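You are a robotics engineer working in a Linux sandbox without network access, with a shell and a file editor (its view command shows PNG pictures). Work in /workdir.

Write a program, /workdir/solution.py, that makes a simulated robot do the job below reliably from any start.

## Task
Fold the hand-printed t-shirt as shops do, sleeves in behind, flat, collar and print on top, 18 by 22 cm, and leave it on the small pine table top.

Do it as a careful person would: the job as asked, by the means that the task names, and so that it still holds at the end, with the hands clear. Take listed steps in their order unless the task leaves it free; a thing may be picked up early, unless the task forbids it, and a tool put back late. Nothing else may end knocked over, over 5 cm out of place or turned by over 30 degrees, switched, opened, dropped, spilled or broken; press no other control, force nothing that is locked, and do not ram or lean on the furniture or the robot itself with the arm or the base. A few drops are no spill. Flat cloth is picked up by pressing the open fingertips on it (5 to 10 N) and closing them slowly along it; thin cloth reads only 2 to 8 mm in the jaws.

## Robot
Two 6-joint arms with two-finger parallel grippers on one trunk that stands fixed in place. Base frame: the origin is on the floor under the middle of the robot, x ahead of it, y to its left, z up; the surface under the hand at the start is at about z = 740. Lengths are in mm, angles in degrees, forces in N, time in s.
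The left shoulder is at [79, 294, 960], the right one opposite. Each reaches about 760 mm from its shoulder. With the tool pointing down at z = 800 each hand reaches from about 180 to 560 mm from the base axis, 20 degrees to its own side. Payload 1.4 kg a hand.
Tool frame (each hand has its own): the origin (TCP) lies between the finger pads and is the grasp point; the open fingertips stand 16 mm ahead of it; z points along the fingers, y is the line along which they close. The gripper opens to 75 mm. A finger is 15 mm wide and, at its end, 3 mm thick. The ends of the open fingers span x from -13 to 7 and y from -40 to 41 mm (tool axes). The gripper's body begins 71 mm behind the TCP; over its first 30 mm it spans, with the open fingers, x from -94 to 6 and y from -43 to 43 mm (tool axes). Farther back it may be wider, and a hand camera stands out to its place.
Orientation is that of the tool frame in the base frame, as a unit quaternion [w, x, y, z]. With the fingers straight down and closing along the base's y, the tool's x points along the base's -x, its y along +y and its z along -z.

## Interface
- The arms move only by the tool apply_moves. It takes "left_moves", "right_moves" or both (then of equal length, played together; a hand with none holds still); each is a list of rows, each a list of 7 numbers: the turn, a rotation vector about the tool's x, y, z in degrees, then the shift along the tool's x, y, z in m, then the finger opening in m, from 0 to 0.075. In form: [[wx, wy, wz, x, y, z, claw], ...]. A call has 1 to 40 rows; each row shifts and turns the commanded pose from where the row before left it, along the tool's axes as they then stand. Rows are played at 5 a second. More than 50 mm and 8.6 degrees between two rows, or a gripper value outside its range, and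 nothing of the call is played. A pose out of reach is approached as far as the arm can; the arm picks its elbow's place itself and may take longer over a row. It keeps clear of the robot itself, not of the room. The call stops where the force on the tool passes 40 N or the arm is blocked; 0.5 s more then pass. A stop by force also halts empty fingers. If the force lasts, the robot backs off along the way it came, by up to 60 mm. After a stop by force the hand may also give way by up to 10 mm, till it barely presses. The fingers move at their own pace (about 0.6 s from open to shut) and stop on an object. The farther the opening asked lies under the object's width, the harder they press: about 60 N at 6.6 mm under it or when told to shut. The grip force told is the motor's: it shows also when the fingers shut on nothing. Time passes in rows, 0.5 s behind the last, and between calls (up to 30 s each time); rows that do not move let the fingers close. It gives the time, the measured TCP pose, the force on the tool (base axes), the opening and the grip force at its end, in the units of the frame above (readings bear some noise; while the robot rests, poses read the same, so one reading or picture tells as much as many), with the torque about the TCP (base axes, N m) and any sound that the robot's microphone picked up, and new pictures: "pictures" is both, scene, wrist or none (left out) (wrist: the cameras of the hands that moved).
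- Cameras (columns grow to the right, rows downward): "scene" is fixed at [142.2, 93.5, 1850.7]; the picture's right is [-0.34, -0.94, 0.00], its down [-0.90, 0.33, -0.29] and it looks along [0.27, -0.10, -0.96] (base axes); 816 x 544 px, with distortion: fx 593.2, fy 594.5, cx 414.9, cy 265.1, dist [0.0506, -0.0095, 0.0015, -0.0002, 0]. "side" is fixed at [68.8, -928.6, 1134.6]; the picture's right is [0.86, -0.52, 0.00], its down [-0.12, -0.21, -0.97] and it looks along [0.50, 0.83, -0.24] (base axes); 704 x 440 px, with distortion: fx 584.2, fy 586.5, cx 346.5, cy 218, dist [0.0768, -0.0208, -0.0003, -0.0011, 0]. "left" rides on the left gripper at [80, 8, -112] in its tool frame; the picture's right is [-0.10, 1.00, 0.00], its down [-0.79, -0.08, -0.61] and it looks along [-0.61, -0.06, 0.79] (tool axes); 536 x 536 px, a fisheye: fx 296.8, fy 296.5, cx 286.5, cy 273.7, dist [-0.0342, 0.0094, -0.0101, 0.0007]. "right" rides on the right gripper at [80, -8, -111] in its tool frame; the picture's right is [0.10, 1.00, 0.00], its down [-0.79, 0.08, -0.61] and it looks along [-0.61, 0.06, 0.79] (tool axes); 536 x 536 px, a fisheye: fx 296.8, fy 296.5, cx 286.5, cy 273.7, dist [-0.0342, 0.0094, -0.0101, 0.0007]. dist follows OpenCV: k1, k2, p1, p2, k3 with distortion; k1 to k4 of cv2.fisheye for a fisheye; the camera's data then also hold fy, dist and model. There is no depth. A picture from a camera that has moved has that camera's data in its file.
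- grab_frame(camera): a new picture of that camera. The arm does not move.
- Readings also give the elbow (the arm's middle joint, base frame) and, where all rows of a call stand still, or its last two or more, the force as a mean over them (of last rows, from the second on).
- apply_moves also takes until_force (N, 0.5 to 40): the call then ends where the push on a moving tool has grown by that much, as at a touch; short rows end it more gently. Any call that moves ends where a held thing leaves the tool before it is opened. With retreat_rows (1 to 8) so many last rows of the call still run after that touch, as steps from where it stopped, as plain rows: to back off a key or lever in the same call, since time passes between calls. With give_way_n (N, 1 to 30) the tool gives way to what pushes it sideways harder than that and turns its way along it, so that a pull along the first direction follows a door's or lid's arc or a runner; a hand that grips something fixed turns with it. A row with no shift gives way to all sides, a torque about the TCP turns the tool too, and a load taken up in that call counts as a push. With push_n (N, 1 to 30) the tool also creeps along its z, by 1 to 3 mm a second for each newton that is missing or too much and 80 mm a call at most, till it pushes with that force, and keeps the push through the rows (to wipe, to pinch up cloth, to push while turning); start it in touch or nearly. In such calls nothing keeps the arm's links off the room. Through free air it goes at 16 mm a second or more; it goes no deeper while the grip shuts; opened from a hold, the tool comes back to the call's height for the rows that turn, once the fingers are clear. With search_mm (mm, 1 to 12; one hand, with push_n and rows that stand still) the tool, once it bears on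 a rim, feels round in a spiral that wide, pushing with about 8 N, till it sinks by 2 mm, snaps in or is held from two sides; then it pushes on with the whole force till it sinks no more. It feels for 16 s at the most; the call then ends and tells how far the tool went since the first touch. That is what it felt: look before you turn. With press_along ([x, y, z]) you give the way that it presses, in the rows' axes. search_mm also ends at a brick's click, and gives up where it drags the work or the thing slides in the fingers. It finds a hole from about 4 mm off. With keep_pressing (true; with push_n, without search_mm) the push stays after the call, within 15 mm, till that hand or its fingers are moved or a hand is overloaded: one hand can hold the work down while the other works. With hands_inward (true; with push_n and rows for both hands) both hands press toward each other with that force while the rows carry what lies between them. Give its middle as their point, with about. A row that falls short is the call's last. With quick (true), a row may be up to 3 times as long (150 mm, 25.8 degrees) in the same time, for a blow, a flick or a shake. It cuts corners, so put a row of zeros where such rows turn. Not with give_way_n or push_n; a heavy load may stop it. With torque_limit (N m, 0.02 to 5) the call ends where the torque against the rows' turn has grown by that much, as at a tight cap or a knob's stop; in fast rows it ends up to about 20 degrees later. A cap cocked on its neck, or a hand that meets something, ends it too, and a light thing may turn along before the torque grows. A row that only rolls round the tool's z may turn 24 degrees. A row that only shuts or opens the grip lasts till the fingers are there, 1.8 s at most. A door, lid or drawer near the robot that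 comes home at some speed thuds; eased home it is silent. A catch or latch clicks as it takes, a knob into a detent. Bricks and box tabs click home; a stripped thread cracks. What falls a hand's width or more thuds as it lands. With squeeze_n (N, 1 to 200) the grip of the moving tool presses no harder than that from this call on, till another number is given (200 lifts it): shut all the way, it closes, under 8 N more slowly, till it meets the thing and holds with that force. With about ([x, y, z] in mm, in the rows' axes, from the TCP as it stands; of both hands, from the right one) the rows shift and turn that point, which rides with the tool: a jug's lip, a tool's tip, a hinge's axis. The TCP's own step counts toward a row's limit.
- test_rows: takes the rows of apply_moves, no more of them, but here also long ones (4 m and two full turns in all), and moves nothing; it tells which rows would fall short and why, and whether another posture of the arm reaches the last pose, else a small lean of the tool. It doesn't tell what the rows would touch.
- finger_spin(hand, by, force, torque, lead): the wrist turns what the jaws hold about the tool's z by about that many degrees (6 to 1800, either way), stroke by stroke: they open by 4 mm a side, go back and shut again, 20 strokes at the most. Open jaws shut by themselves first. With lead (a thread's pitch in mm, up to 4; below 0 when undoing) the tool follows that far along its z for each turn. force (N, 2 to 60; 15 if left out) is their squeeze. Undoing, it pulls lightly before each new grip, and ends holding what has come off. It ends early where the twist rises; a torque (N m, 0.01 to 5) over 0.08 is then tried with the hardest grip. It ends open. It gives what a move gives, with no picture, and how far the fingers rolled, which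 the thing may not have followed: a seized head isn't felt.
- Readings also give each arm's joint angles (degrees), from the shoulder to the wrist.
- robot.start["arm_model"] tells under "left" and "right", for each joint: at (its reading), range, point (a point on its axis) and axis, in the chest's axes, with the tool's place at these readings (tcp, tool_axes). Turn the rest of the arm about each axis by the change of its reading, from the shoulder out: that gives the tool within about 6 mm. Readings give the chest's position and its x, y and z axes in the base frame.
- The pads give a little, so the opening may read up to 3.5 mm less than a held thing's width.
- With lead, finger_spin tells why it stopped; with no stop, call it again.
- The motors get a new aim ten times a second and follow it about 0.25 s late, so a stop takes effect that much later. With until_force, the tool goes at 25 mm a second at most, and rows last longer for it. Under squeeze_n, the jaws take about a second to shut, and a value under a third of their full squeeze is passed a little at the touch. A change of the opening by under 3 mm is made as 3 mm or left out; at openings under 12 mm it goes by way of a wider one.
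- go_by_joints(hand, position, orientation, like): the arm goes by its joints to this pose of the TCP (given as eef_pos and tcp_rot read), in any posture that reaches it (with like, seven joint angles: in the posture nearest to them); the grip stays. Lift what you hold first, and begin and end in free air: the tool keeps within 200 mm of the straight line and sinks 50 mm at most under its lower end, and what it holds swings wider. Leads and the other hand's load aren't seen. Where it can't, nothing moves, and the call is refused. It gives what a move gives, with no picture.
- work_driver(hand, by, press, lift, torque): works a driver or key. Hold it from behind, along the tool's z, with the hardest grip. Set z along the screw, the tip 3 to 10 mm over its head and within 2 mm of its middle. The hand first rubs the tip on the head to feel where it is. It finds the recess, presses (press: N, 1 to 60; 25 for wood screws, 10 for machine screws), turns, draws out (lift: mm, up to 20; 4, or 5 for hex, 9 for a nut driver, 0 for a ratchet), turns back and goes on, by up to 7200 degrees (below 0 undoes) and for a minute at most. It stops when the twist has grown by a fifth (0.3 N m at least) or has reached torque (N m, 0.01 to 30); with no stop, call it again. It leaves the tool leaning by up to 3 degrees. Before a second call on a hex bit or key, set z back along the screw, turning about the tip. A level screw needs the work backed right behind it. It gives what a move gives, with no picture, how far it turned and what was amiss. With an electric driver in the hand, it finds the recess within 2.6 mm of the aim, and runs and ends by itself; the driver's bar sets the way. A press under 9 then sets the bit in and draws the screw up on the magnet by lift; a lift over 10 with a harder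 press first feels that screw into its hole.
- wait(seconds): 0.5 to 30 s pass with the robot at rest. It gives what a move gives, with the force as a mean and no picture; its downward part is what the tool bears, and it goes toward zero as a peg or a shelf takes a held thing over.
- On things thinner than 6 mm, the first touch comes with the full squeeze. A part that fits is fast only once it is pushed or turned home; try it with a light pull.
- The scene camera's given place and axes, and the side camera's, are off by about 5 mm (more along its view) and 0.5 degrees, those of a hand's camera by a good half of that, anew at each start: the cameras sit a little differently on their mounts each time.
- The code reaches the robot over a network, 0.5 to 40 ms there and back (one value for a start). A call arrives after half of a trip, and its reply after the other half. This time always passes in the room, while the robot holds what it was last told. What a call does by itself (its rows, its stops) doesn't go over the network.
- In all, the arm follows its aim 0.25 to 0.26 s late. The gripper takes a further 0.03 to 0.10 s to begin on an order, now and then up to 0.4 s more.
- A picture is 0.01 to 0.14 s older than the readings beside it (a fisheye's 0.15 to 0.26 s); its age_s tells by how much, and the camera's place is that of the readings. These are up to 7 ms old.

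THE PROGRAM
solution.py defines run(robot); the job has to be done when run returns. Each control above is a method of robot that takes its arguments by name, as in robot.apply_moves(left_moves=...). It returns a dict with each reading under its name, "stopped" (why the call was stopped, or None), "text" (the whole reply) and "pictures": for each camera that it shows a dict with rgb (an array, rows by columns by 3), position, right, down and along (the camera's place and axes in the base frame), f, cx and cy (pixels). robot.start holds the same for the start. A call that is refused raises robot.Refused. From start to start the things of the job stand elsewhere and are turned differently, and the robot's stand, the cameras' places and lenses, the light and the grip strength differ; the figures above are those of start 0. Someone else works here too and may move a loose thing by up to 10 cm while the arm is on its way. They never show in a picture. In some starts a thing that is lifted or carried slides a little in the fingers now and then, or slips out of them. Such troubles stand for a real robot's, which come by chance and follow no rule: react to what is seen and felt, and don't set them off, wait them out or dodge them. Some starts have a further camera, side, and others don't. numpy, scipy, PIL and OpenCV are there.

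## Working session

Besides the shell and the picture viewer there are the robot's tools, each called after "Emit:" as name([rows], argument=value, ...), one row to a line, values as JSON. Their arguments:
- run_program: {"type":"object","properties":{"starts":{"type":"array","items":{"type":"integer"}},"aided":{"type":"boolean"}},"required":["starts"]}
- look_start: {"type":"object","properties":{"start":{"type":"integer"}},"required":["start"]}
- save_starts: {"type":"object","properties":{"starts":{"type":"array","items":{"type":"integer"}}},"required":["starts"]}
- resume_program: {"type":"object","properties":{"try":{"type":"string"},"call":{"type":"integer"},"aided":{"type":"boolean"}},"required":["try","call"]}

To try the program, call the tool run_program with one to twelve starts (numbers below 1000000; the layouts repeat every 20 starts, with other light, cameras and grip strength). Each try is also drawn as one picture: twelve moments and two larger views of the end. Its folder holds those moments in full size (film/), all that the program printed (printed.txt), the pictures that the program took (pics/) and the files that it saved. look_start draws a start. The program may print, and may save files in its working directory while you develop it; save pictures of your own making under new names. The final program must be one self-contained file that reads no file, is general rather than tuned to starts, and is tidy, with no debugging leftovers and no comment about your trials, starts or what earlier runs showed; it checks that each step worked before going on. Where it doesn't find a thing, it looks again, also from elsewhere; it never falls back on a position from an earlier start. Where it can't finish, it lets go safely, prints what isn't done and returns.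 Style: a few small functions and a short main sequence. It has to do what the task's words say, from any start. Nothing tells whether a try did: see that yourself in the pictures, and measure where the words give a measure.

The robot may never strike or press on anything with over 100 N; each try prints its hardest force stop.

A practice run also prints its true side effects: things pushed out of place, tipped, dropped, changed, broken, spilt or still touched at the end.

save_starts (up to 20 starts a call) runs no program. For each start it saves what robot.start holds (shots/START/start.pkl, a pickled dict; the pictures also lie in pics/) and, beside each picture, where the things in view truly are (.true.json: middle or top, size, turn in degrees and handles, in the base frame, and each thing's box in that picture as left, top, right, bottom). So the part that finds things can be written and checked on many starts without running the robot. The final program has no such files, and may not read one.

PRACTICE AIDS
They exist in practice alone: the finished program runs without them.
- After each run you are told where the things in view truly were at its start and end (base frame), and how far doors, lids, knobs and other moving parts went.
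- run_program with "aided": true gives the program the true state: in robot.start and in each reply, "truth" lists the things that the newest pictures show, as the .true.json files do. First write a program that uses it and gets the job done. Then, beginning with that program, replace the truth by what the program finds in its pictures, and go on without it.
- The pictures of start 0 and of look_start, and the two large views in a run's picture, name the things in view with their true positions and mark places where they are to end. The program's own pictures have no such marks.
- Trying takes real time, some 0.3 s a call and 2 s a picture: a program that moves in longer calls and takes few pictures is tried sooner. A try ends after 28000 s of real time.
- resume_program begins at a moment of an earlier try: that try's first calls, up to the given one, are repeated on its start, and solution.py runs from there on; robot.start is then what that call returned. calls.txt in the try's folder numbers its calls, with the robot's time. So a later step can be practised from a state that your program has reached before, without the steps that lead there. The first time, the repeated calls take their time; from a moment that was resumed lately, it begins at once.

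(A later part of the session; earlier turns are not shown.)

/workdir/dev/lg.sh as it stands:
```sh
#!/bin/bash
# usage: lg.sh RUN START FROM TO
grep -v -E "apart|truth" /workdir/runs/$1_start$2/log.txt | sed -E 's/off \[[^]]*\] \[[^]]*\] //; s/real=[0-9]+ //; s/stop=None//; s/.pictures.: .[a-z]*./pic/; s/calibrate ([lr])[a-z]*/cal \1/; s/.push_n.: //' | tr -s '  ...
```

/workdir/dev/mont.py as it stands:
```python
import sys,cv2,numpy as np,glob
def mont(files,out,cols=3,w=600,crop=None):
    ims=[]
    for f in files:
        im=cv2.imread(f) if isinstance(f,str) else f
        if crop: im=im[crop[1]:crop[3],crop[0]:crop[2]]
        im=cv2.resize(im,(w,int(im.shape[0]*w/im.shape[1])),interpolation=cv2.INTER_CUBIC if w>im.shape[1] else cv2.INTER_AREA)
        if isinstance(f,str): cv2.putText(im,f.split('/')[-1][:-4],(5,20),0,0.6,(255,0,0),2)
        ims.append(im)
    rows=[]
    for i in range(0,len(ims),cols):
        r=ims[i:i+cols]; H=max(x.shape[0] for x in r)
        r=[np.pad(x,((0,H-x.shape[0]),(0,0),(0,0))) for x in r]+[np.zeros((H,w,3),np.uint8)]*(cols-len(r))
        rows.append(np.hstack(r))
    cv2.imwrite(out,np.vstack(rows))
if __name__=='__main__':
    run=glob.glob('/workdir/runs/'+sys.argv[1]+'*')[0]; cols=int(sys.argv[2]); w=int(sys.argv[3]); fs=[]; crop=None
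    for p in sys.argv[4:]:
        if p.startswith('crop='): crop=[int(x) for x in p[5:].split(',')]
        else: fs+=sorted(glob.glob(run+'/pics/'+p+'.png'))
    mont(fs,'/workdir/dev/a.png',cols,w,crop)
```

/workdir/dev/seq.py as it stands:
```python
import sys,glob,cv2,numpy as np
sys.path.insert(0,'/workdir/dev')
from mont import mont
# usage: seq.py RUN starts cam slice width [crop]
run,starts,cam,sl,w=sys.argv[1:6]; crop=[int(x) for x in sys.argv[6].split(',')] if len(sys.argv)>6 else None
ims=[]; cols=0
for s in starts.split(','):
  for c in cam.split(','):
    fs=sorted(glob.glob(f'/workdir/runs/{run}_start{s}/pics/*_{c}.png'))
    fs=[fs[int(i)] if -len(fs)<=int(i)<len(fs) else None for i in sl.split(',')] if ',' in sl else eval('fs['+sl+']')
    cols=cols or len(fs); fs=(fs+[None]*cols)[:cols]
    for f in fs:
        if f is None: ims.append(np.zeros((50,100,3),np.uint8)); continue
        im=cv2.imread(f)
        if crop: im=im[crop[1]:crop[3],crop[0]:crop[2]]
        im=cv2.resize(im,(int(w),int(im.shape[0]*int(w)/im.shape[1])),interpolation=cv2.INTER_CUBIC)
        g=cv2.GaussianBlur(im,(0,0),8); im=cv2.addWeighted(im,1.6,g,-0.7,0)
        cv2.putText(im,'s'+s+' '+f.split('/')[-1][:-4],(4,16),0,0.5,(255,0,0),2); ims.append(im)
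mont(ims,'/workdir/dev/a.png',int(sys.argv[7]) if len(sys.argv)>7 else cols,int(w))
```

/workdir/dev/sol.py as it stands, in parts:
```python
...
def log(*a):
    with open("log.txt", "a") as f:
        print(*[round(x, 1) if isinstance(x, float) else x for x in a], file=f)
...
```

Emit:
run_program(starts=[2,8,9,19,14,15,17,11,12,13,16,18], aided=true)

```text
start 2: the program ran to its end; ended at 126 s after 106 calls; force stops 0; side effects: none; picture: runs/014_start2/film.png
truly, at the start (base frame, mm): small pine table top top [570.0, -189.0, 740.0], turned -90.0 degrees; hand-printed t-shirt middle [563.0, -212.0, 742.0], its own corners (two of the hem, then the upper outer ends) [[349.0, -401.0, 742.0], [316.0, -69.0, 742.0], [653.0, 50.0, 743.0], [702.0, -452.0, 743.0]], the middle of its top edge [765.0, -193.0, 742.0], 100% lying open; red boat layer middle [395.0, -700.0, 791.0], turned -90.0 degrees
truly, at the end (base frame, mm): small pine table top top [570.0, -189.0, 740.0], turned -90.0 degrees; hand-printed t-shirt middle [507.0, -142.0, 742.0], its own corners (two of the hem, then the upper outer ends) [[275.0, 5.0, 742.0], [556.0, 135.0, 743.0], [784.0, -143.0, 742.0], [325.0, -346.0, 743.0]], the middle of its top edge [587.0, -323.0, 742.0], 100% lying open; red boat layer middle [395.0, -700.0, 791.0], turned -90.0 degrees; green dune layer middle [438.0, -699.0, 791.0], turned -90.0 degrees; yellow sky layer middle [479.0, -700.0, 791.0], turned -90.0 degrees; blue wave layer middle [521.0, -700.0, 791.0], turned -90.0 degrees; layer stand middle [500.0, -700.0, 751.0], turned -90.0 degrees
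Trying again: the hands did not come to bear on the table.
Trying again: the hands did not come to bear on the table.
Trying again: the hands did not come to bear on the table.
Trying again: the hands did not come to bear on the table.
Not done: a fold failed time after time.

start 8: the program ran to its end; ended at 157 s after 126 calls; force stops 0; side effects: print tee on the floor; picture: runs/014_start8/film.png
truly, at the start (base frame, mm): small pine table top top [570.0, -139.0, 740.0], turned -90.0 degrees; hand-printed t-shirt middle [557.0, -195.0, 742.0], its own corners (two of the hem, then the upper outer ends) [[336.0, -375.0, 742.0], [316.0, -43.0, 742.0], [656.0, 64.0, 743.0], [687.0, -439.0, 743.0]], the middle of its top edge [760.0, -182.0, 742.0], 100% lying open
truly, at the end (base frame, mm): small pine table top top [570.0, -139.0, 740.0], turned -90.0 degrees; hand-printed t-shirt middle [253.0, 73.0, 39.0], its own corners (two of the hem, then the upper outer ends) [[274.0, -101.0, 2.0], [234.0, -11.0, 20.0], [225.0, 88.0, 42.0], [187.0, 81.0, 47.0]], the middle of its top edge [251.0, 217.0, 3.0], 21% lying open; red boat layer middle [395.0, -650.0, 791.0], turned -90.0 degrees; green dune layer middle [438.0, -649.0, 791.0], turned -90.0 degrees; yellow sky layer middle [479.0, -650.0, 791.0], turned -90.0 degrees; blue wave layer middle [521.0, -650.0, 791.0], turned -90.0 degrees; layer stand middle [500.0, -650.0, 751.0], turned -90.0 degrees; white window layer middle [561.0, -649.0, 791.0], turned -90.0 degrees
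The scene camera does not show the shirt.
The scene camera does not show the shirt.
The left camera does not show the shirt.
The right camera does not show the shirt.
Not done: the shirt was not found.

start 9: the program ran to its end; ended at 42 s after 37 calls; force stops 0; side effects: none; picture: runs/014_start9/film.png
truly, at the start (base frame, mm): small pine table top top [420.0, -39.0, 740.0], turned -90.0 degrees; hand-printed t-shirt middle [437.0, -2.0, 742.0], its own corners (two of the hem, then the upper outer ends) [[195.0, -152.0, 742.0], [218.0, 180.0, 742.0], [569.0, 242.0, 743.0], [534.0, -262.0, 743.0]], the middle of its top edge [639.0, -16.0, 742.0], 100% lying open
truly, at the end (base frame, mm): small pine table top top [420.0, -39.0, 740.0], turned -90.0 degrees; hand-printed t-shirt middle [464.0, -55.0, 742.0], its own corners (two of the hem, then the upper outer ends) [[225.0, 99.0, 742.0], [531.0, 220.0, 744.0], [740.0, -67.0, 741.0], [273.0, -255.0, 742.0]], the middle of its top edge [537.0, -241.0, 742.0], 100% lying open; red boat layer middle [245.0, -549.0, 791.0], turned -90.0 degrees; green dune layer middle [289.0, -549.0, 791.0], turned -90.0 degrees; yellow sky layer middle [329.0, -549.0, 791.0], turned -90.0 degrees; blue wave layer middle [371.0, -549.0, 791.0], turned -90.0 degrees; layer stand middle [350.0, -549.0, 751.0], turned -90.0 degrees; white window layer middle [411.0, -549.0, 791.0], turned -90.0 degrees; purple cliff layer middle [455.0, -549.0, 791.0], turned -90.0 degrees; tunnel card plinth middle [325.0, -739.0, 750.0], turned -90.0 degrees
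The scene camera does not show the shirt.
The scene camera does not show the shirt.
Not done: the shirt does not lie flat in the shape it should have.

start 19: the program ran to its end; ended at 32 s after 27 calls; force stops 0; side effects: none; picture: runs/014_start19/film.png
truly, at the start (base frame, mm): small pine table top top [420.0, -139.0, 740.0], turned -90.0 degrees; hand-printed t-shirt middle [440.0, -186.0, 742.0], its own corners (two of the hem, then the upper outer ends) [[172.0, -282.0, 742.0], [263.0, 38.0, 742.0], [620.0, 26.0, 743.0], [481.0, -460.0, 743.0]], the middle of its top edge [635.0, -241.0, 742.0], 100% lying open
truly, at the end (base frame, mm): small pine table top top [420.0, -139.0, 740.0], turned -90.0 degrees; hand-printed t-shirt middle [455.0, -148.0, 742.0], its own corners (two of the hem, then the upper outer ends) [[218.0, 5.0, 742.0], [525.0, 127.0, 742.0], [731.0, -162.0, 742.0], [263.0, -347.0, 742.0]], the middle of its top edge [527.0, -335.0, 742.0], 100% lying open; red boat layer middle [245.0, -649.0, 791.0], turned -90.0 degrees; green dune layer middle [289.0, -649.0, 791.0], turned -90.0 degrees; yellow sky layer middle [329.0, -649.0, 791.0], turned -90.0 degrees; blue wave layer middle [371.0, -649.0, 791.0], turned -90.0 degrees; layer stand middle [350.0, -649.0, 751.0], turned -90.0 degrees; white window layer middle [411.0, -649.0, 791.0], turned -90.0 degrees; purple cliff layer middle [455.0, -649.0, 791.0], turned -90.0 degrees; tunnel card plinth middle [325.0, -839.0, 750.0], turned -90.0 degrees
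Not done: the shirt does not lie flat in the shape it should have.

start 14: the program ran to its end; ended at 166 s after 127 calls; force stops 0; side effects: none; picture: runs/014_start14/film.png
truly, at the start (base frame, mm): small pine table top top [470.0, -39.0, 740.0], turned -90.0 degrees; hand-printed t-shirt middle [475.0, -9.0, 742.0], its own corners (two of the hem, then the upper outer ends) [[295.0, -231.0, 742.0], [208.0, 91.0, 742.0], [519.0, 264.0, 743.0], [652.0, -223.0, 743.0]], the middle of its top edge [671.0, 44.0, 742.0], 100% lying open
truly, at the end (base frame, mm): small pine table top top [470.0, -39.0, 740.0], turned -90.0 degrees; hand-printed t-shirt middle [421.0, -9.0, 754.0], its own corners (two of the hem, then the upper outer ends) [[504.0, 41.0, 752.0], [527.0, -18.0, 756.0], [457.0, 16.0, 747.0], [451.0, -56.0, 764.0]], the middle of its top edge [517.0, 27.0, 748.0], 27% lying open; red boat layer middle [295.0, -549.0, 791.0], turned -90.0 degrees; green dune layer middle [339.0, -549.0, 791.0], turned -90.0 degrees; yellow sky layer middle [379.0, -549.0, 791.0], turned -90.0 degrees; blue wave layer middle [421.0, -549.0, 791.0], turned -90.0 degrees; layer stand middle [400.0, -549.0, 751.0], turned -90.0 degrees; white window layer middle [461.0, -549.0, 791.0], turned -90.0 degrees; purple cliff layer middle [505.0, -549.0, 791.0], turned -90.0 degrees; tunnel card plinth middle [375.0, -739.0, 750.0], turned -90.0 degrees
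The folded shirt measures 193 by 221 mm.

start 15: the program ran to its end; ended at 171 s after 137 calls; force stops 0; side effects: none; picture: runs/014_start15/film.png
truly, at the start (base frame, mm): small pine table top top [470.0, 11.0, 740.0], turned -90.0 degrees; hand-printed t-shirt middle [478.0, 11.0, 742.0], its own corners (two of the hem, then the upper outer ends) [[304.0, -215.0, 742.0], [208.0, 104.0, 742.0], [516.0, 285.0, 743.0], [660.0, -198.0, 743.0]], the middle of its top edge [672.0, 69.0, 742.0], 100% lying open
truly, at the end (base frame, mm): small pine table top top [470.0, 11.0, 740.0], turned -90.0 degrees; hand-printed t-shirt middle [411.0, 17.0, 753.0], its own corners (two of the hem, then the upper outer ends) [[502.0, 75.0, 756.0], [520.0, -28.0, 753.0], [426.0, 54.0, 746.0], [445.0, -38.0, 761.0]], the middle of its top edge [513.0, 44.0, 748.0], 28% lying open; red boat layer middle [295.0, -500.0, 791.0], turned -90.0 degrees; green dune layer middle [338.0, -499.0, 791.0], turned -90.0 degrees; yellow sky layer middle [379.0, -500.0, 791.0], turned -90.0 degrees; blue wave layer middle [421.0, -500.0, 791.0], turned -90.0 degrees; layer stand middle [400.0, -500.0, 751.0], turned -90.0 degrees; white window layer middle [461.0, -499.0, 791.0], turned -90.0 degrees; tunnel card plinth middle [375.0, -689.0, 750.0], turned -90.0 degrees; purple cliff layer middle [505.0, -499.0, 791.0], turned -90.0 degrees
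The folded shirt measures 208 by 226 mm.
Not done: the folded shirt is not of the size asked for.

start 17: the program ran to its end; ended at 164 s after 125 calls; force stops 0; side effects: none; picture: runs/014_start17/film.png
truly, at the start (base frame, mm): small pine table top top [520.0, -89.0, 740.0], turned -90.0 degrees; hand-printed t-shirt middle [515.0, -79.0, 742.0], its own corners (two of the hem, then the upper outer ends) [[336.0, -301.0, 742.0], [247.0, 20.0, 742.0], [559.0, 194.0, 743.0], [693.0, -292.0, 743.0]], the middle of its top edge [710.0, -25.0, 742.0], 100% lying open; red boat layer middle [345.0, -600.0, 791.0], turned -90.0 degrees
truly, at the end (base frame, mm): small pine table top top [520.0, -89.0, 740.0], turned -90.0 degrees; hand-printed t-shirt middle [408.0, 12.0, 754.0], its own corners (two of the hem, then the upper outer ends) [[507.0, 82.0, 757.0], [516.0, 11.0, 754.0], [432.0, -46.0, 749.0], [428.0, -37.0, 764.0]], the middle of its top edge [506.0, 36.0, 746.0], 28% lying open; red boat layer middle [345.0, -600.0, 791.0], turned -90.0 degrees; green dune layer middle [388.0, -599.0, 791.0], turned -90.0 degrees; yellow sky layer middle [429.0, -600.0, 791.0], turned -90.0 degrees; blue wave layer middle [471.0, -600.0, 791.0], turned -90.0 degrees; layer stand middle [450.0, -600.0, 751.0], turned -90.0 degrees; white window layer middle [511.0, -599.0, 791.0], turned -90.0 degrees; purple cliff layer middle [555.0, -599.0, 791.0], turned -90.0 degrees; tunnel card plinth middle [425.0, -789.0, 750.0], turned -90.0 degrees
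The folded shirt measures 194 by 220 mm.

start 11: the program ran to its end; ended at 117 s after 94 calls; force stops 0; side effects: none; picture: runs/014_start11/film.png
truly, at the start (base frame, mm): small pine table top top [470.0, -139.0, 740.0], turned -90.0 degrees; hand-printed t-shirt middle [489.0, -100.0, 742.0], its own corners (two of the hem, then the upper outer ends) [[240.0, -239.0, 742.0], [278.0, 92.0, 742.0], [632.0, 138.0, 743.0], [575.0, -363.0, 743.0]], the middle of its top edge [691.0, -123.0, 742.0], 100% lying open
truly, at the end (base frame, mm): small pine table top top [470.0, -139.0, 740.0], turned -90.0 degrees; hand-printed t-shirt middle [279.0, -106.0, 748.0], its own corners (two of the hem, then the upper outer ends) [[241.0, 115.0, 757.0], [311.0, 120.0, 765.0], [238.0, -209.0, 770.0], [312.0, -196.0, 748.0]], the middle of its top edge [283.0, -306.0, 742.0], 49% lying open; red boat layer middle [295.0, -650.0, 791.0], turned -90.0 degrees; green dune layer middle [338.0, -649.0, 791.0], turned -90.0 degrees; yellow sky layer middle [379.0, -650.0, 791.0], turned -90.0 degrees; blue wave layer middle [421.0, -650.0, 791.0], turned -90.0 degrees; layer stand middle [400.0, -650.0, 751.0], turned -90.0 degrees; white window layer middle [461.0, -649.0, 791.0], turned -90.0 degrees; purple cliff layer middle [505.0, -649.0, 791.0], turned -90.0 degrees; tunnel card plinth middle [375.0, -839.0, 750.0], turned -90.0 degrees
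Not done: the shirt does not lie flat in the shape it should have.

start 12: the program ran to its end; ended at 234 s after 194 calls; force stops 0; side effects: none; picture: runs/014_start12/film.png
truly, at the start (base frame, mm): small pine table top top [520.0, -89.0, 740.0], turned -90.0 degrees; hand-printed t-shirt middle [514.0, -75.0, 742.0], its own corners (two of the hem, then the upper outer ends) [[259.0, -203.0, 742.0], [311.0, 126.0, 742.0], [667.0, 156.0, 743.0], [588.0, -342.0, 743.0]], the middle of its top edge [714.0, -107.0, 742.0], 100% lying open; red boat layer middle [345.0, -600.0, 791.0], turned -90.0 degrees; green dune layer middle [388.0, -599.0, 791.0], turned -90.0 degrees; yellow sky layer middle [429.0, -600.0, 791.0], turned -90.0 degrees; blue wave layer middle [471.0, -600.0, 791.0], turned -90.0 degrees
truly, at the end (base frame, mm): small pine table top top [520.0, -89.0, 740.0], turned -90.0 degrees; hand-printed t-shirt middle [271.0, -116.0, 745.0], its own corners (two of the hem, then the upper outer ends) [[244.0, 114.0, 758.0], [330.0, 103.0, 767.0], [279.0, -226.0, 761.0], [271.0, -232.0, 755.0]], the middle of its top edge [249.0, -315.0, 742.0], 50% lying open; red boat layer middle [345.0, -600.0, 791.0], turned -90.0 degrees; green dune layer middle [388.0, -599.0, 791.0], turned -90.0 degrees; yellow sky layer middle [429.0, -600.0, 791.0], turned -90.0 degrees; blue wave layer middle [471.0, -600.0, 791.0], turned -90.0 degrees; layer stand middle [450.0, -600.0, 751.0], turned -90.0 degrees; white window layer middle [511.0, -599.0, 791.0], turned -90.0 degrees; purple cliff layer middle [555.0, -599.0, 791.0], turned -90.0 degrees; tunnel card plinth middle [425.0, -789.0, 750.0], turned -90.0 degrees
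Trying again: the hands did not come to bear on the table.
Trying again: the hands did not come to bear on the table.
Trying again: the hands did not come to bear on the table.
Trying again: the hands did not come to bear on the table.
Trying again: the hands did not come to bear on the table.
Not done: a fold failed time after time.

start 13: the program ran to its end; ended at 145 s after 119 calls; force stops 0; side effects: none; picture: runs/014_start13/film.png
truly, at the start (base frame, mm): small pine table top top [470.0, -89.0, 740.0], turned -90.0 degrees; hand-printed t-shirt middle [496.0, -114.0, 742.0], its own corners (two of the hem, then the upper outer ends) [[301.0, -322.0, 742.0], [237.0, 5.0, 742.0], [560.0, 156.0, 743.0], [657.0, -339.0, 743.0]], the middle of its top edge [695.0, -74.0, 742.0], 100% lying open
truly, at the end (base frame, mm): small pine table top top [470.0, -89.0, 740.0], turned -90.0 degrees; hand-printed t-shirt middle [291.0, -125.0, 743.0], its own corners (two of the hem, then the upper outer ends) [[144.0, 76.0, 738.0], [312.0, 103.0, 767.0], [293.0, -211.0, 764.0], [150.0, -251.0, 686.0]], the middle of its top edge [350.0, -319.0, 742.0], 69% lying open; red boat layer middle [295.0, -600.0, 791.0], turned -90.0 degrees; green dune layer middle [338.0, -599.0, 791.0], turned -90.0 degrees; yellow sky layer middle [379.0, -600.0, 791.0], turned -90.0 degrees; blue wave layer middle [421.0, -600.0, 791.0], turned -90.0 degrees; layer stand middle [400.0, -600.0, 751.0], turned -90.0 degrees; white window layer middle [461.0, -599.0, 791.0], turned -90.0 degrees; purple cliff layer middle [505.0, -599.0, 791.0], turned -90.0 degrees; tunnel card plinth middle [375.0, -789.0, 750.0], turned -90.0 degrees
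Trying again: the hands did not come to bear on the table.
Not done: the shirt does not lie flat in the shape it should have.

start 16: the program ran to its end; ended at 169 s after 129 calls; force stops 0; side effects: none; picture: runs/014_start16/film.png
truly, at the start (base frame, mm): small pine table top top [520.0, -39.0, 740.0], turned -90.0 degrees; hand-printed t-shirt middle [499.0, -90.0, 742.0], its own corners (two of the hem, then the upper outer ends) [[291.0, -285.0, 742.0], [248.0, 45.0, 742.0], [581.0, 175.0, 743.0], [645.0, -326.0, 743.0]], the middle of its top edge [700.0, -64.0, 742.0], 100% lying open
truly, at the end (base frame, mm): small pine table top top [520.0, -39.0, 740.0], turned -90.0 degrees; hand-printed t-shirt middle [401.0, -5.0, 756.0], its own corners (two of the hem, then the upper outer ends) [[499.0, 61.0, 757.0], [521.0, -25.0, 768.0], [421.0, 12.0, 744.0], [436.0, -55.0, 755.0]], the middle of its top edge [396.0, -10.0, 767.0], 28% lying open; red boat layer middle [345.0, -550.0, 791.0], turned -90.0 degrees; green dune layer middle [388.0, -549.0, 791.0], turned -90.0 degrees; yellow sky layer middle [429.0, -550.0, 791.0], turned -90.0 degrees; blue wave layer middle [471.0, -550.0, 791.0], turned -90.0 degrees; layer stand middle [450.0, -550.0, 751.0], turned -90.0 degrees; white window layer middle [511.0, -549.0, 791.0], turned -90.0 degrees; tunnel card plinth middle [425.0, -739.0, 750.0], turned -90.0 degrees; purple cliff layer middle [555.0, -549.0, 791.0], turned -90.0 degrees
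The folded shirt measures 198 by 218 mm.

start 18: the program ran to its end; ended at 160 s after 126 calls; force stops 0; side effects: none; picture: runs/014_start18/film.png
truly, at the start (base frame, mm): small pine table top top [470.0, -39.0, 740.0], turned -90.0 degrees; hand-printed t-shirt middle [475.0, -94.0, 742.0], its own corners (two of the hem, then the upper outer ends) [[251.0, -269.0, 742.0], [237.0, 63.0, 742.0], [580.0, 163.0, 743.0], [600.0, -341.0, 743.0]], the middle of its top edge [678.0, -85.0, 742.0], 100% lying open
truly, at the end (base frame, mm): small pine table top top [470.0, -39.0, 740.0], turned -90.0 degrees; hand-printed t-shirt middle [415.0, -15.0, 754.0], its own corners (two of the hem, then the upper outer ends) [[508.0, 44.0, 758.0], [525.0, -18.0, 762.0], [418.0, 36.0, 756.0], [448.0, -63.0, 761.0]], the middle of its top edge [509.0, 16.0, 747.0], 27% lying open; red boat layer middle [295.0, -549.0, 791.0], turned -90.0 degrees; green dune layer middle [339.0, -549.0, 791.0], turned -90.0 degrees; yellow sky layer middle [379.0, -549.0, 791.0], turned -90.0 degrees; blue wave layer middle [421.0, -549.0, 791.0], turned -90.0 degrees; layer stand middle [400.0, -549.0, 751.0], turned -90.0 degrees; white window layer middle [461.0, -549.0, 791.0], turned -90.0 degrees; purple cliff layer middle [505.0, -549.0, 791.0], turned -90.0 degrees; tunnel card plinth middle [375.0, -739.0, 750.0], turned -90.0 degrees
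The folded shirt measures 189 by 221 mm.
```

```bash
cd /workdir; cat > dev/dig.sh <<'E'
#!/bin/bash
# usage: dig.sh RUN [starts] : one line per start
cd /workdir; r=$1; shift
for d in $(if [ $# -gt 0 ]; then for s in $@; do echo runs/${r}_start$s; done; else ls -d runs/${r}_* | sort -t t -k3 -n; fi); do
echo -n "${d##*start}: "
grep -E "^look|GAPS|MISHAP|TROUBLE|CRASH|PACKET|TEXT|refused|crease|truth" $d/log.txt | sed -E "s/look \[[^]]*\] [-0-9.]+ stray/L/; s/.*top_z': ([0-9]+).*/z\1/; s/ +GAPS /G/; s/ +crease /c/; s/ pushed /p/; s/MISHAP the hands did not.*/NOTOUCH/; s/TROUBLE the shirt does not.*/STRAY/; s/ +TEXT.*/short/; s/, / /g; s/\.[0-9]? +([^ ])/ \1/g" | tr -s ' ' | tr '\n' ' ' | cut -c1-420; echo
done
E
chmod +x dev/dig.sh; dev/dig.sh 014; python3 dev/ends.py 014 -1 6 260 150,680,-350,180
```

```text
2: L 12.0  short short short NOTOUCH L 8.8  short short short NOTOUCH L 9.5  short short short NOTOUCH L 9.4  short short short NOTOUCH L 8.9  TROUBLE a fold failed time after time z756 

8: L 4.7  G[4 2.5] c[93 98.]p[7 6.7] L 4 [95 97 96 96 96] L 2 [96 94 94 95 97] G[4 2.7] c[82 83.1]p[12 16 ] L 8 [133 140 132 149 134] TROUBLE the shirt was not found z96 

9: L 132.9  STRAY z748 

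11: L 4.2  G[2 2.6] c[93 98.]p[8 6.1] L 4 [88 89 91 91 88] L 3 [99 92 91 91 92] G[4 3.0] c[81 86.1]p[12 10.1] L 148 ? STRAY z778 

12: L 3.2  G[3 2.6] c[93 98.]p[8 7.2] L 4 [90 92 89 87 85] L 2 [90 90 87 86 86] G[3 2.5] c[88 91.9]p[12 12.4] L 2 [185 184 174 162 157] short NOTOUCH L 4 [189 186 176 164 160] short short NOTOUCH L 4 [189 186 175 164 160] short short NOTOUCH L 4 [189 185 175 164 160] short short NOTOUCH L 4 [189 185 175 164 160] short short NOTOUCH L 3 [189 185 175 164 160] TROUBLE a fold failed time after time z781 

13: L 7.7  short short short NOTOUCH L 7.4  short short short G[4 2.8] c[93 98.]p[6 4.6] short short short short short L 10 [144 159 164 237 160] L 4 [151 158 160 172 154] G[5 2.5] c[78 78.]p[10 10.3] L 141 [232 235 247 254 232] STRAY z776 

14: L 4.7  G[1 2.5] c[93 98.]p[4 6.3] L 4 [77 84 87 85 84] L 2 [83 88 88 87 88] G[2 2.9] c[94 90.8]p[10 13.1] L 9 [169 185 182 177 170] short L 17 [178 188 184 178 169] G[3 3.5] PACKET 193 220 6604 z785 

15: L 3.7  G[3 2.7] c[93 98.]p[6 4.5] L 3 [85 89 89 86 83] L 2 [86 87 86 85 85] G[2 2.4] c[92 93.3]p[10 13.4] L 7 [185 187 183 176 169] L 15 [196 193 185 178 168] G[3 3.9] PACKET 207 225 6833 z786 TROUBLE the folded shirt is not of the size asked for z786 

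16: L 10.9  G[2 2.9] c[93 98.]p[4 6 ] L 4 [92 95 94 94 94] L 4 [93 93 91 92 93] short G[2 2.5] c[84 85.3]p[9 3.8] L 7 [182 184 181 176 168] L 13 [194 190 181 177 168] G[3 2.9] PACKET 198 217 3234 z811 

17: L 3.5  G[2 2.9] c[93 98.]p[6 4 ] L 4 [91 93 90 89 89] L 3 [92 91 88 87 89] G[3 2.4] c[85 90.8]p[13 11.3] L 7 [186 189 184 181 176] L 14 [191 189 186 183 174] G[4 3.1] PACKET 194 220 6551 z784 

18: L 5.4  G[4 2.4] c[93 98.]p[5 3.8] L 4 [87 89 88 87 86] L 2 [87 88 87 86 87] G[3 2.8] c[91 91.6]p[11 12.7] L 7 [177 183 183 178 171] L 15 [184 186 183 178 171] G[8 4.4] PACKET 189 220 6716 z806 

19: L 188.2  STRAY z749 
```

View /workdir/dev/a.png

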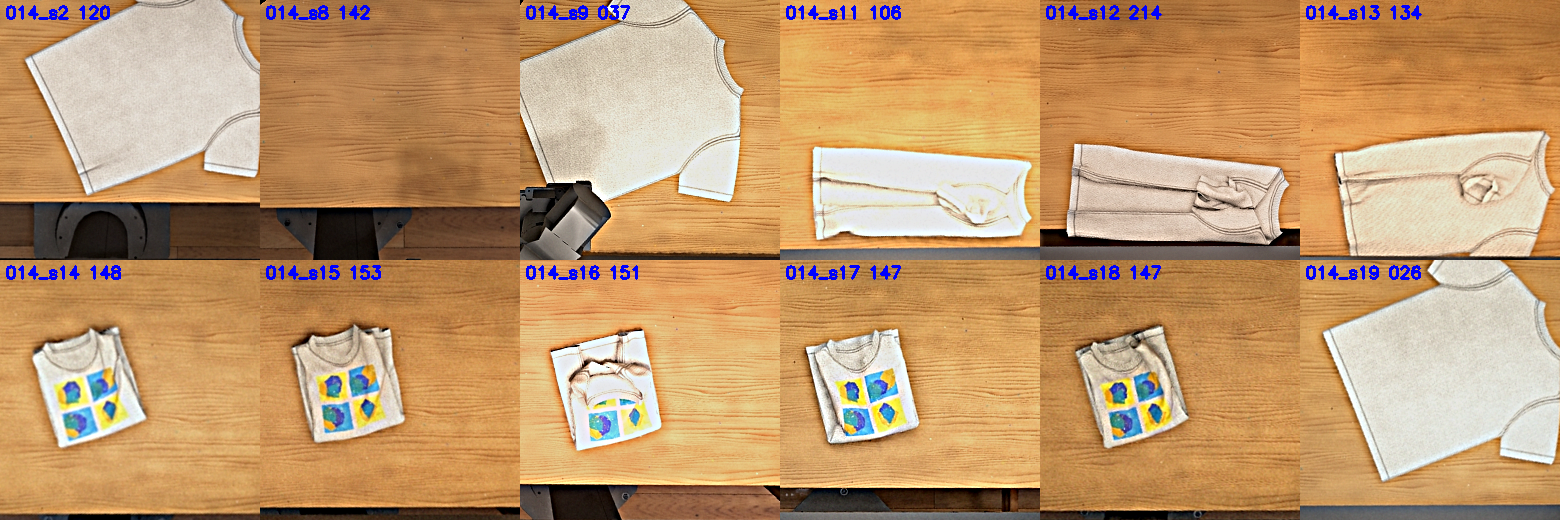

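```bash
cd /workdir; for s in 2 12 13 14 16; do echo s$s; grep TEXT runs/014_start$s/log.txt | cut -c1-260 | sed 's/[0-9]\+ mm/N mm/' | uniq | head -2; done; dev/lg.sh 014 2 13 18 230;  dev/lg.sh 014 12 55 58 230; for s in 8 11 12 14 15 16 17 18; do grep "^look" runs/014_start$s/log.txt | sed -n 3,4p | cut -c1-32 | tr '\n' ' '; echo; done
```

```text
s2
   TEXT ['right hand out of reach, approached as far as the arm can: row 22 (row 22: joint 6 at its end (1 is at the shoulder); short by 4.N mm and 3.0 degrees)']
   TEXT ['right hand out of reach, approached as far as the arm can: row 1 (row 1: joint 6 at its end (1 is at the shoulder); short by 15.N mm and 2.0 degrees)']
s12
   TEXT ["right hand out of reach, approached as far as the arm can: row 2 (row 2: the arm would meet the robot's body; short by 4.N mm and 0.0 degrees)"]
   TEXT ["right hand out of reach, approached as far as the arm can: row 16 (row 16: the arm would meet the robot's body; short by 16.N mm and 7.0 degrees)"]
s13
   TEXT ['right hand out of reach, approached as far as the arm can: row 23 (row 23: joint 6 at its end (1 is at the shoulder); short by 9.N mm and 7.0 degrees)']
   TEXT ['right hand out of reach, approached as far as the arm can: row 2 (row 2: joint 6 at its end (1 is at the shoulder); short by 19.N mm and 2.0 degrees)']
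s14
   TEXT ['right hand out of reach, approached as far as the arm can: row 4 (row 4: the arm would meet the other arm; short by 14.N mm and 0.0 degrees)']
s16
   TEXT ['right hand out of reach, approached as far as the arm can: row 18 (row 18: joint 4 at its end (1 is at the shoulder); short by 10.N mm and 2.0 degrees)']
13 t=32.9 {}   TEXT ['right hand out of reach, approached as far as the arm can: row 22 (row 22: joint 6 at its end (1 is at the shoulder); short by 4.0 mm and 3.0 degrees)']  l tip [290.7 4.7 847.7] F [-1.7, 1.7, -1.0] gap 30.0  
14 t=33.6 {pic}   TEXT ['right hand out of reach, approached as far as the arm can: row 1 (row 1: joint 6 at its end (1 is at the shoulder); short by 15.0 mm and 2.0 degrees)']  l tip [291.3 -0.6 829.2] F [-2.0, 1.6, 0.3] gap 30.0
15 t=34.7 {}   TEXT ['right hand out of reach, approached as far as the arm can: row 1 (row 1: joint 6 at its end (1 is at the shoulder); short by 11.0 mm and 1.0 degrees)']  l tip [295.3 -11. 814.3] F [0.2, 0.7, 0.3] gap 30.0  r 
16 t=35.9 {7.5}   l tip [295. -10.3 805.5] F [-0.1, -0.1, 0.4] gap 30.0  r tip [ 342.1 -333.6 832.7] F [-0.9, -0.9, 1.2] gap 40.0
17 t=37.0 {7.5}   l tip [295.1 -10.7 795.3] F [1.1, 0.8, 0.0] gap 30.0  r tip [ 342.8 -333.4 823.3] F [-0.8, -0.6, 0.8] gap 40.0
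18 t=38.1 {7.5}   l tip [295.4 -11.2 786. ] F [0.1, -0.7, -0.1] gap 30.0  r tip [ 342.8 -333.5 813.4] F [-0.2, -0.1, 0.5] gap 40.0
55 t=106.7 {}   l tip [377.7 66.6 768.6] F [0.3, -0.6, -1.5] gap 0.0  r tip [ 291.3 -231.9 774.5] F [0.5, 0.8, -2.0] gap 0.0
56 t=107.8 {}   l tip [374.5 69.2 835.3] F [-0.1, 0.1, -1.3] gap 0.0  r tip [ 287.8 -232.3 835.3] F [-0.3, 0.1, -1.3] gap 0.0 look [298.5 114.7] -96.8 stray 2.5 [185, 184, 174, 162, 157] slide [np.float64(474.3414828869635), 25] -
57 t=116.0 {}   l tip [345.6 -15.2 844.5] F [-2.9, 3.5, -1.0] gap 0.0  r tip [ 196.2 -267.5 841.7] F [-0.9, -0.4, 0.3] gap 0.0
58 t=117.1 {pic}   l tip [346.9 -17. 827.1] F [-0.3, 0.3, 0.2] gap 0.0  r tip [ 196.1 -267.1 821.5] F [1.0, -0.9, 0.3] gap 0.0 bare 0.0 cal l [ 4.7 7.2 -3.4 1. -0.6 -1.9] 239 cal r [ 6.6 3.1 -2.5 -0.3 0.6 -1. ] 204
look [331.6 107. ] -90.5 stray 2 look [317.  112.6] -90.0 stray 8 
look [337.2 105.3] -91.1 stray 3 look [679.4 242.2] 85.9 stray 14 
look [328.8 103.7] -90.1 stray 2 look [298.5 114.7] -96.8 stray 2 
look [334.8 107.1] -90.1 stray 2 look [319.4 103.3] -85.1 stray 9 
look [332.7 104.3] -90.7 stray 2 look [320.7 103.5] -85.8 stray 7 
look [332.3 108.9] -90.3 stray 4 look [291.1 117.5] -90.8 stray 7 
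look [328.4 108.1] -90.4 stray 3 look [300.1 109.8] -84.2 stray 7 
look [330.  108.2] -89.8 stray 2 look [308.8 108.7] -83.9 stray 7 
```

```bash
cd /workdir; python3 - <<'E'
import glob
for s in (8,11,12): print([f.split('/')[-1][:3] for f in sorted(glob.glob(f'runs/014_start{s}/pics/*_right.png'))])
E
dev/lg.sh 014 12 38 53 125
```

```text
['000', '006', '027', '032', '036', '041', '049', '057', '075', '080', '084', '089', '097', '105', '140']
['000', '007', '025', '030', '034', '039', '047', '055', '075', '081', '085', '090', '098']
['000', '006', '026', '031', '035', '040', '048', '056', '076', '082', '086', '091', '099', '107', '120', '129', '142', '151', '164', '172', '185', '193', '205']
38 t=74.4 {2}   l tip [274.3 79.9 740.5] F [1.3, 0.5, 4.2] gap 0.0  r tip [ 274.3 -286.7 744.5] F [2.6, -0.2, 4.7] gap 0.0
39 t=76.0 {}   l tip [273.5 83.8 848.3] F [-0.3, 0.5, -0.5] gap 0.0  r tip [ 271.1 -288.4 853.1] F [-0.8, 0.6, -1.1] gap 0.0 
40 t=84.5 {}   l tip [475.3 74.1 844.9] F [-2.4, 1.9, -0.1] gap 30.0  r tip [ 556.1 -233.5 845.8] F [2.1, 0.3, 1.1] gap 40.0
41 t=86.0 {pic}   l tip [477.2 71.7 775. ] F [0.8, -0.8, 0.6] gap 30.0  r tip [ 558.9 -231.9 778.1] F [0.0, 0.4, 0.4] gap 40.
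42 t=87.6 {}   l tip [474.6 72. 749.2] F [0.9, -0.9, 0.9] gap 30.0  r tip [ 555.6 -231.2 751. ] F [2.3, -0.4, -0.4] gap 40.0
43 t=88.7 {7.5}   l tip [474.6 72. 739.9] F [-1.9, 0.6, 1.4] gap 30.0  r tip [ 555.1 -230.6 746. ] F [-1.4, -0.8, 3.3] gap 40
44 t=89.8 {7.5}   l tip [475.4 72. 733.2] F [0.1, 0.4, 2.1] gap 30.0  r tip [ 555.3 -230.6 745.5] F [-0.4, 0.1, 5.3] gap 40.0
45 t=91.0 {7.5}   l tip [475.2 71.8 732.2] F [-0.9, 0.9, 4.2] gap 30.0  r tip [ 555.3 -230.5 745.3] F [-3.3, -1.5, 5.6] gap 4
46 t=92.1 {7.5, pic}   l tip [475.3 71.8 731.9] F [-1.1, 0.2, 5.9] gap 30.0  r tip [ 555.4 -230.6 745.1] F [-2.0, 0.3, 6.9] g
47 t=94.0 {7.5}   l tip [472.2 68.2 740.8] F [2.6, -1.1, 8.8] gap 3.4  r tip [ 548.1 -228.2 740.8] F [2.4, -1.5, 9.2] gap 2.5
48 t=97.7 {}   l tip [405.5 74.2 756.4] F [0.8, -1.4, -0.9] gap 3.4  r tip [ 352.1 -222.2 764.5] F [0.6, 0.3, 1.2] gap 2.5
49 t=99.2 {}   l tip [404.6 74.1 756.2] F [1.0, -0.9, 1.3] gap 65.0  r tip [ 352. -222.1 764.5] F [0.6, 0.7, 0.0] gap 64.9
50 t=100.2 {}   l tip [400.6 78.3 784.2] F [-0.2, 0.3, -0.9] gap 65.0  r tip [ 348. -220.9 784. ] F [0.6, -0.7, -1.4] gap 64.
51 t=101.4 {}   l tip [425.1 61.5 790.1] F [-1.7, 1.7, 0.4] gap 0.0  r tip [ 385.2 -230.1 791.5] F [-0.6, -1.2, 0.0] gap 0.0
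52 t=102.8 {}   l tip [426.1 62.5 746.9] F [-0.2, 0.0, 0.2] gap 0.0  r tip [ 387. -229.5 749.3] F [0.9, 0.3, 1.5] gap 0.0
53 t=103.5 {}   l tip [426.7 65.6 747.3] F [0.5, 0.4, -0.4] gap 0.0  r tip [ 382.5 -235. 752. ] F [0.5, 1.0, -1.0] gap 0.0
```

```bash
cd /workdir; python3 dev/seq.py 014 8,11,12,17 right,left 9,10,11 250 110,70,470,400 6; for s in 8 11 17; do grep -B12 "^look" runs/014_start$s/log.txt | awk '/^look/{n++} n==3' | grep " [lr] tip" | head -4 | cut -c7-75 | tr '\n' ' '; echo; done; grep calibrate runs/014_start12/log.txt | sed -n 9,12p
```

```text
l tip [422.4  70.6 744.9] off [  4.4   2.3 -13.2] [-0.  -0.5  0.1] F  r tip [ 364.7 -234.3  751.8] off [ -3.7  -1.  -17.5] [-0.1  0.4 -0.1] l tip [361.   71.7 745. ] off [  6.5   2.9 -14.6] [ 0.2 -0.3 -0.2] F  r tip [ 263.8 -231.2  753.8] off [  1.   -0.5 -14.9] [0.3 0.6 0.2] F  
l tip [420.9  66.6 744.8] off [  1.5  -1.6 -15.1] [-0.1 -0.1 -0.2] F  r tip [ 366.4 -238.   750.8] off [ -2.8   0.9 -20. ] [-0.2  0.6 -0.1] l tip [357.6  67.1 744.9] off [  3.1   0.2 -15.7] [-0.4  0.2 -0.2] F  r tip [ 262.8 -235.5  754.3] off [  0.9  -0.8 -15.7] [-0.1 -0.3  0.3] 
l tip [420.7  70.2 744.9] off [  0.6  -2.3 -15. ] [-0.1 -0.2  0.2] F  r tip [ 375.7 -230.7  751.8] off [ -0.2   2.6 -19.4] [-0.1  0.2 -0.1] l tip [359.3  70.6 745.4] off [  1.6   0.7 -15.1] [ 0.2  0.2 -0.2] F  r tip [ 271.3 -229.8  752.7] off [  1.  -0. -17.] [-0.2  0.5 -0.1] F  
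calibrate left [  5.4   7.4 -10.5   0.7  -0.7  -2. ] 118
calibrate right [ 1.9  5.2  3.4  0.   0.5 -1.2] 194
calibrate left [  5.3   5.1 -10.2   0.8  -0.8  -1.9] 41
calibrate right [ 2.6  5.4  4.3 -0.1  0.4 -1.1] 164
```

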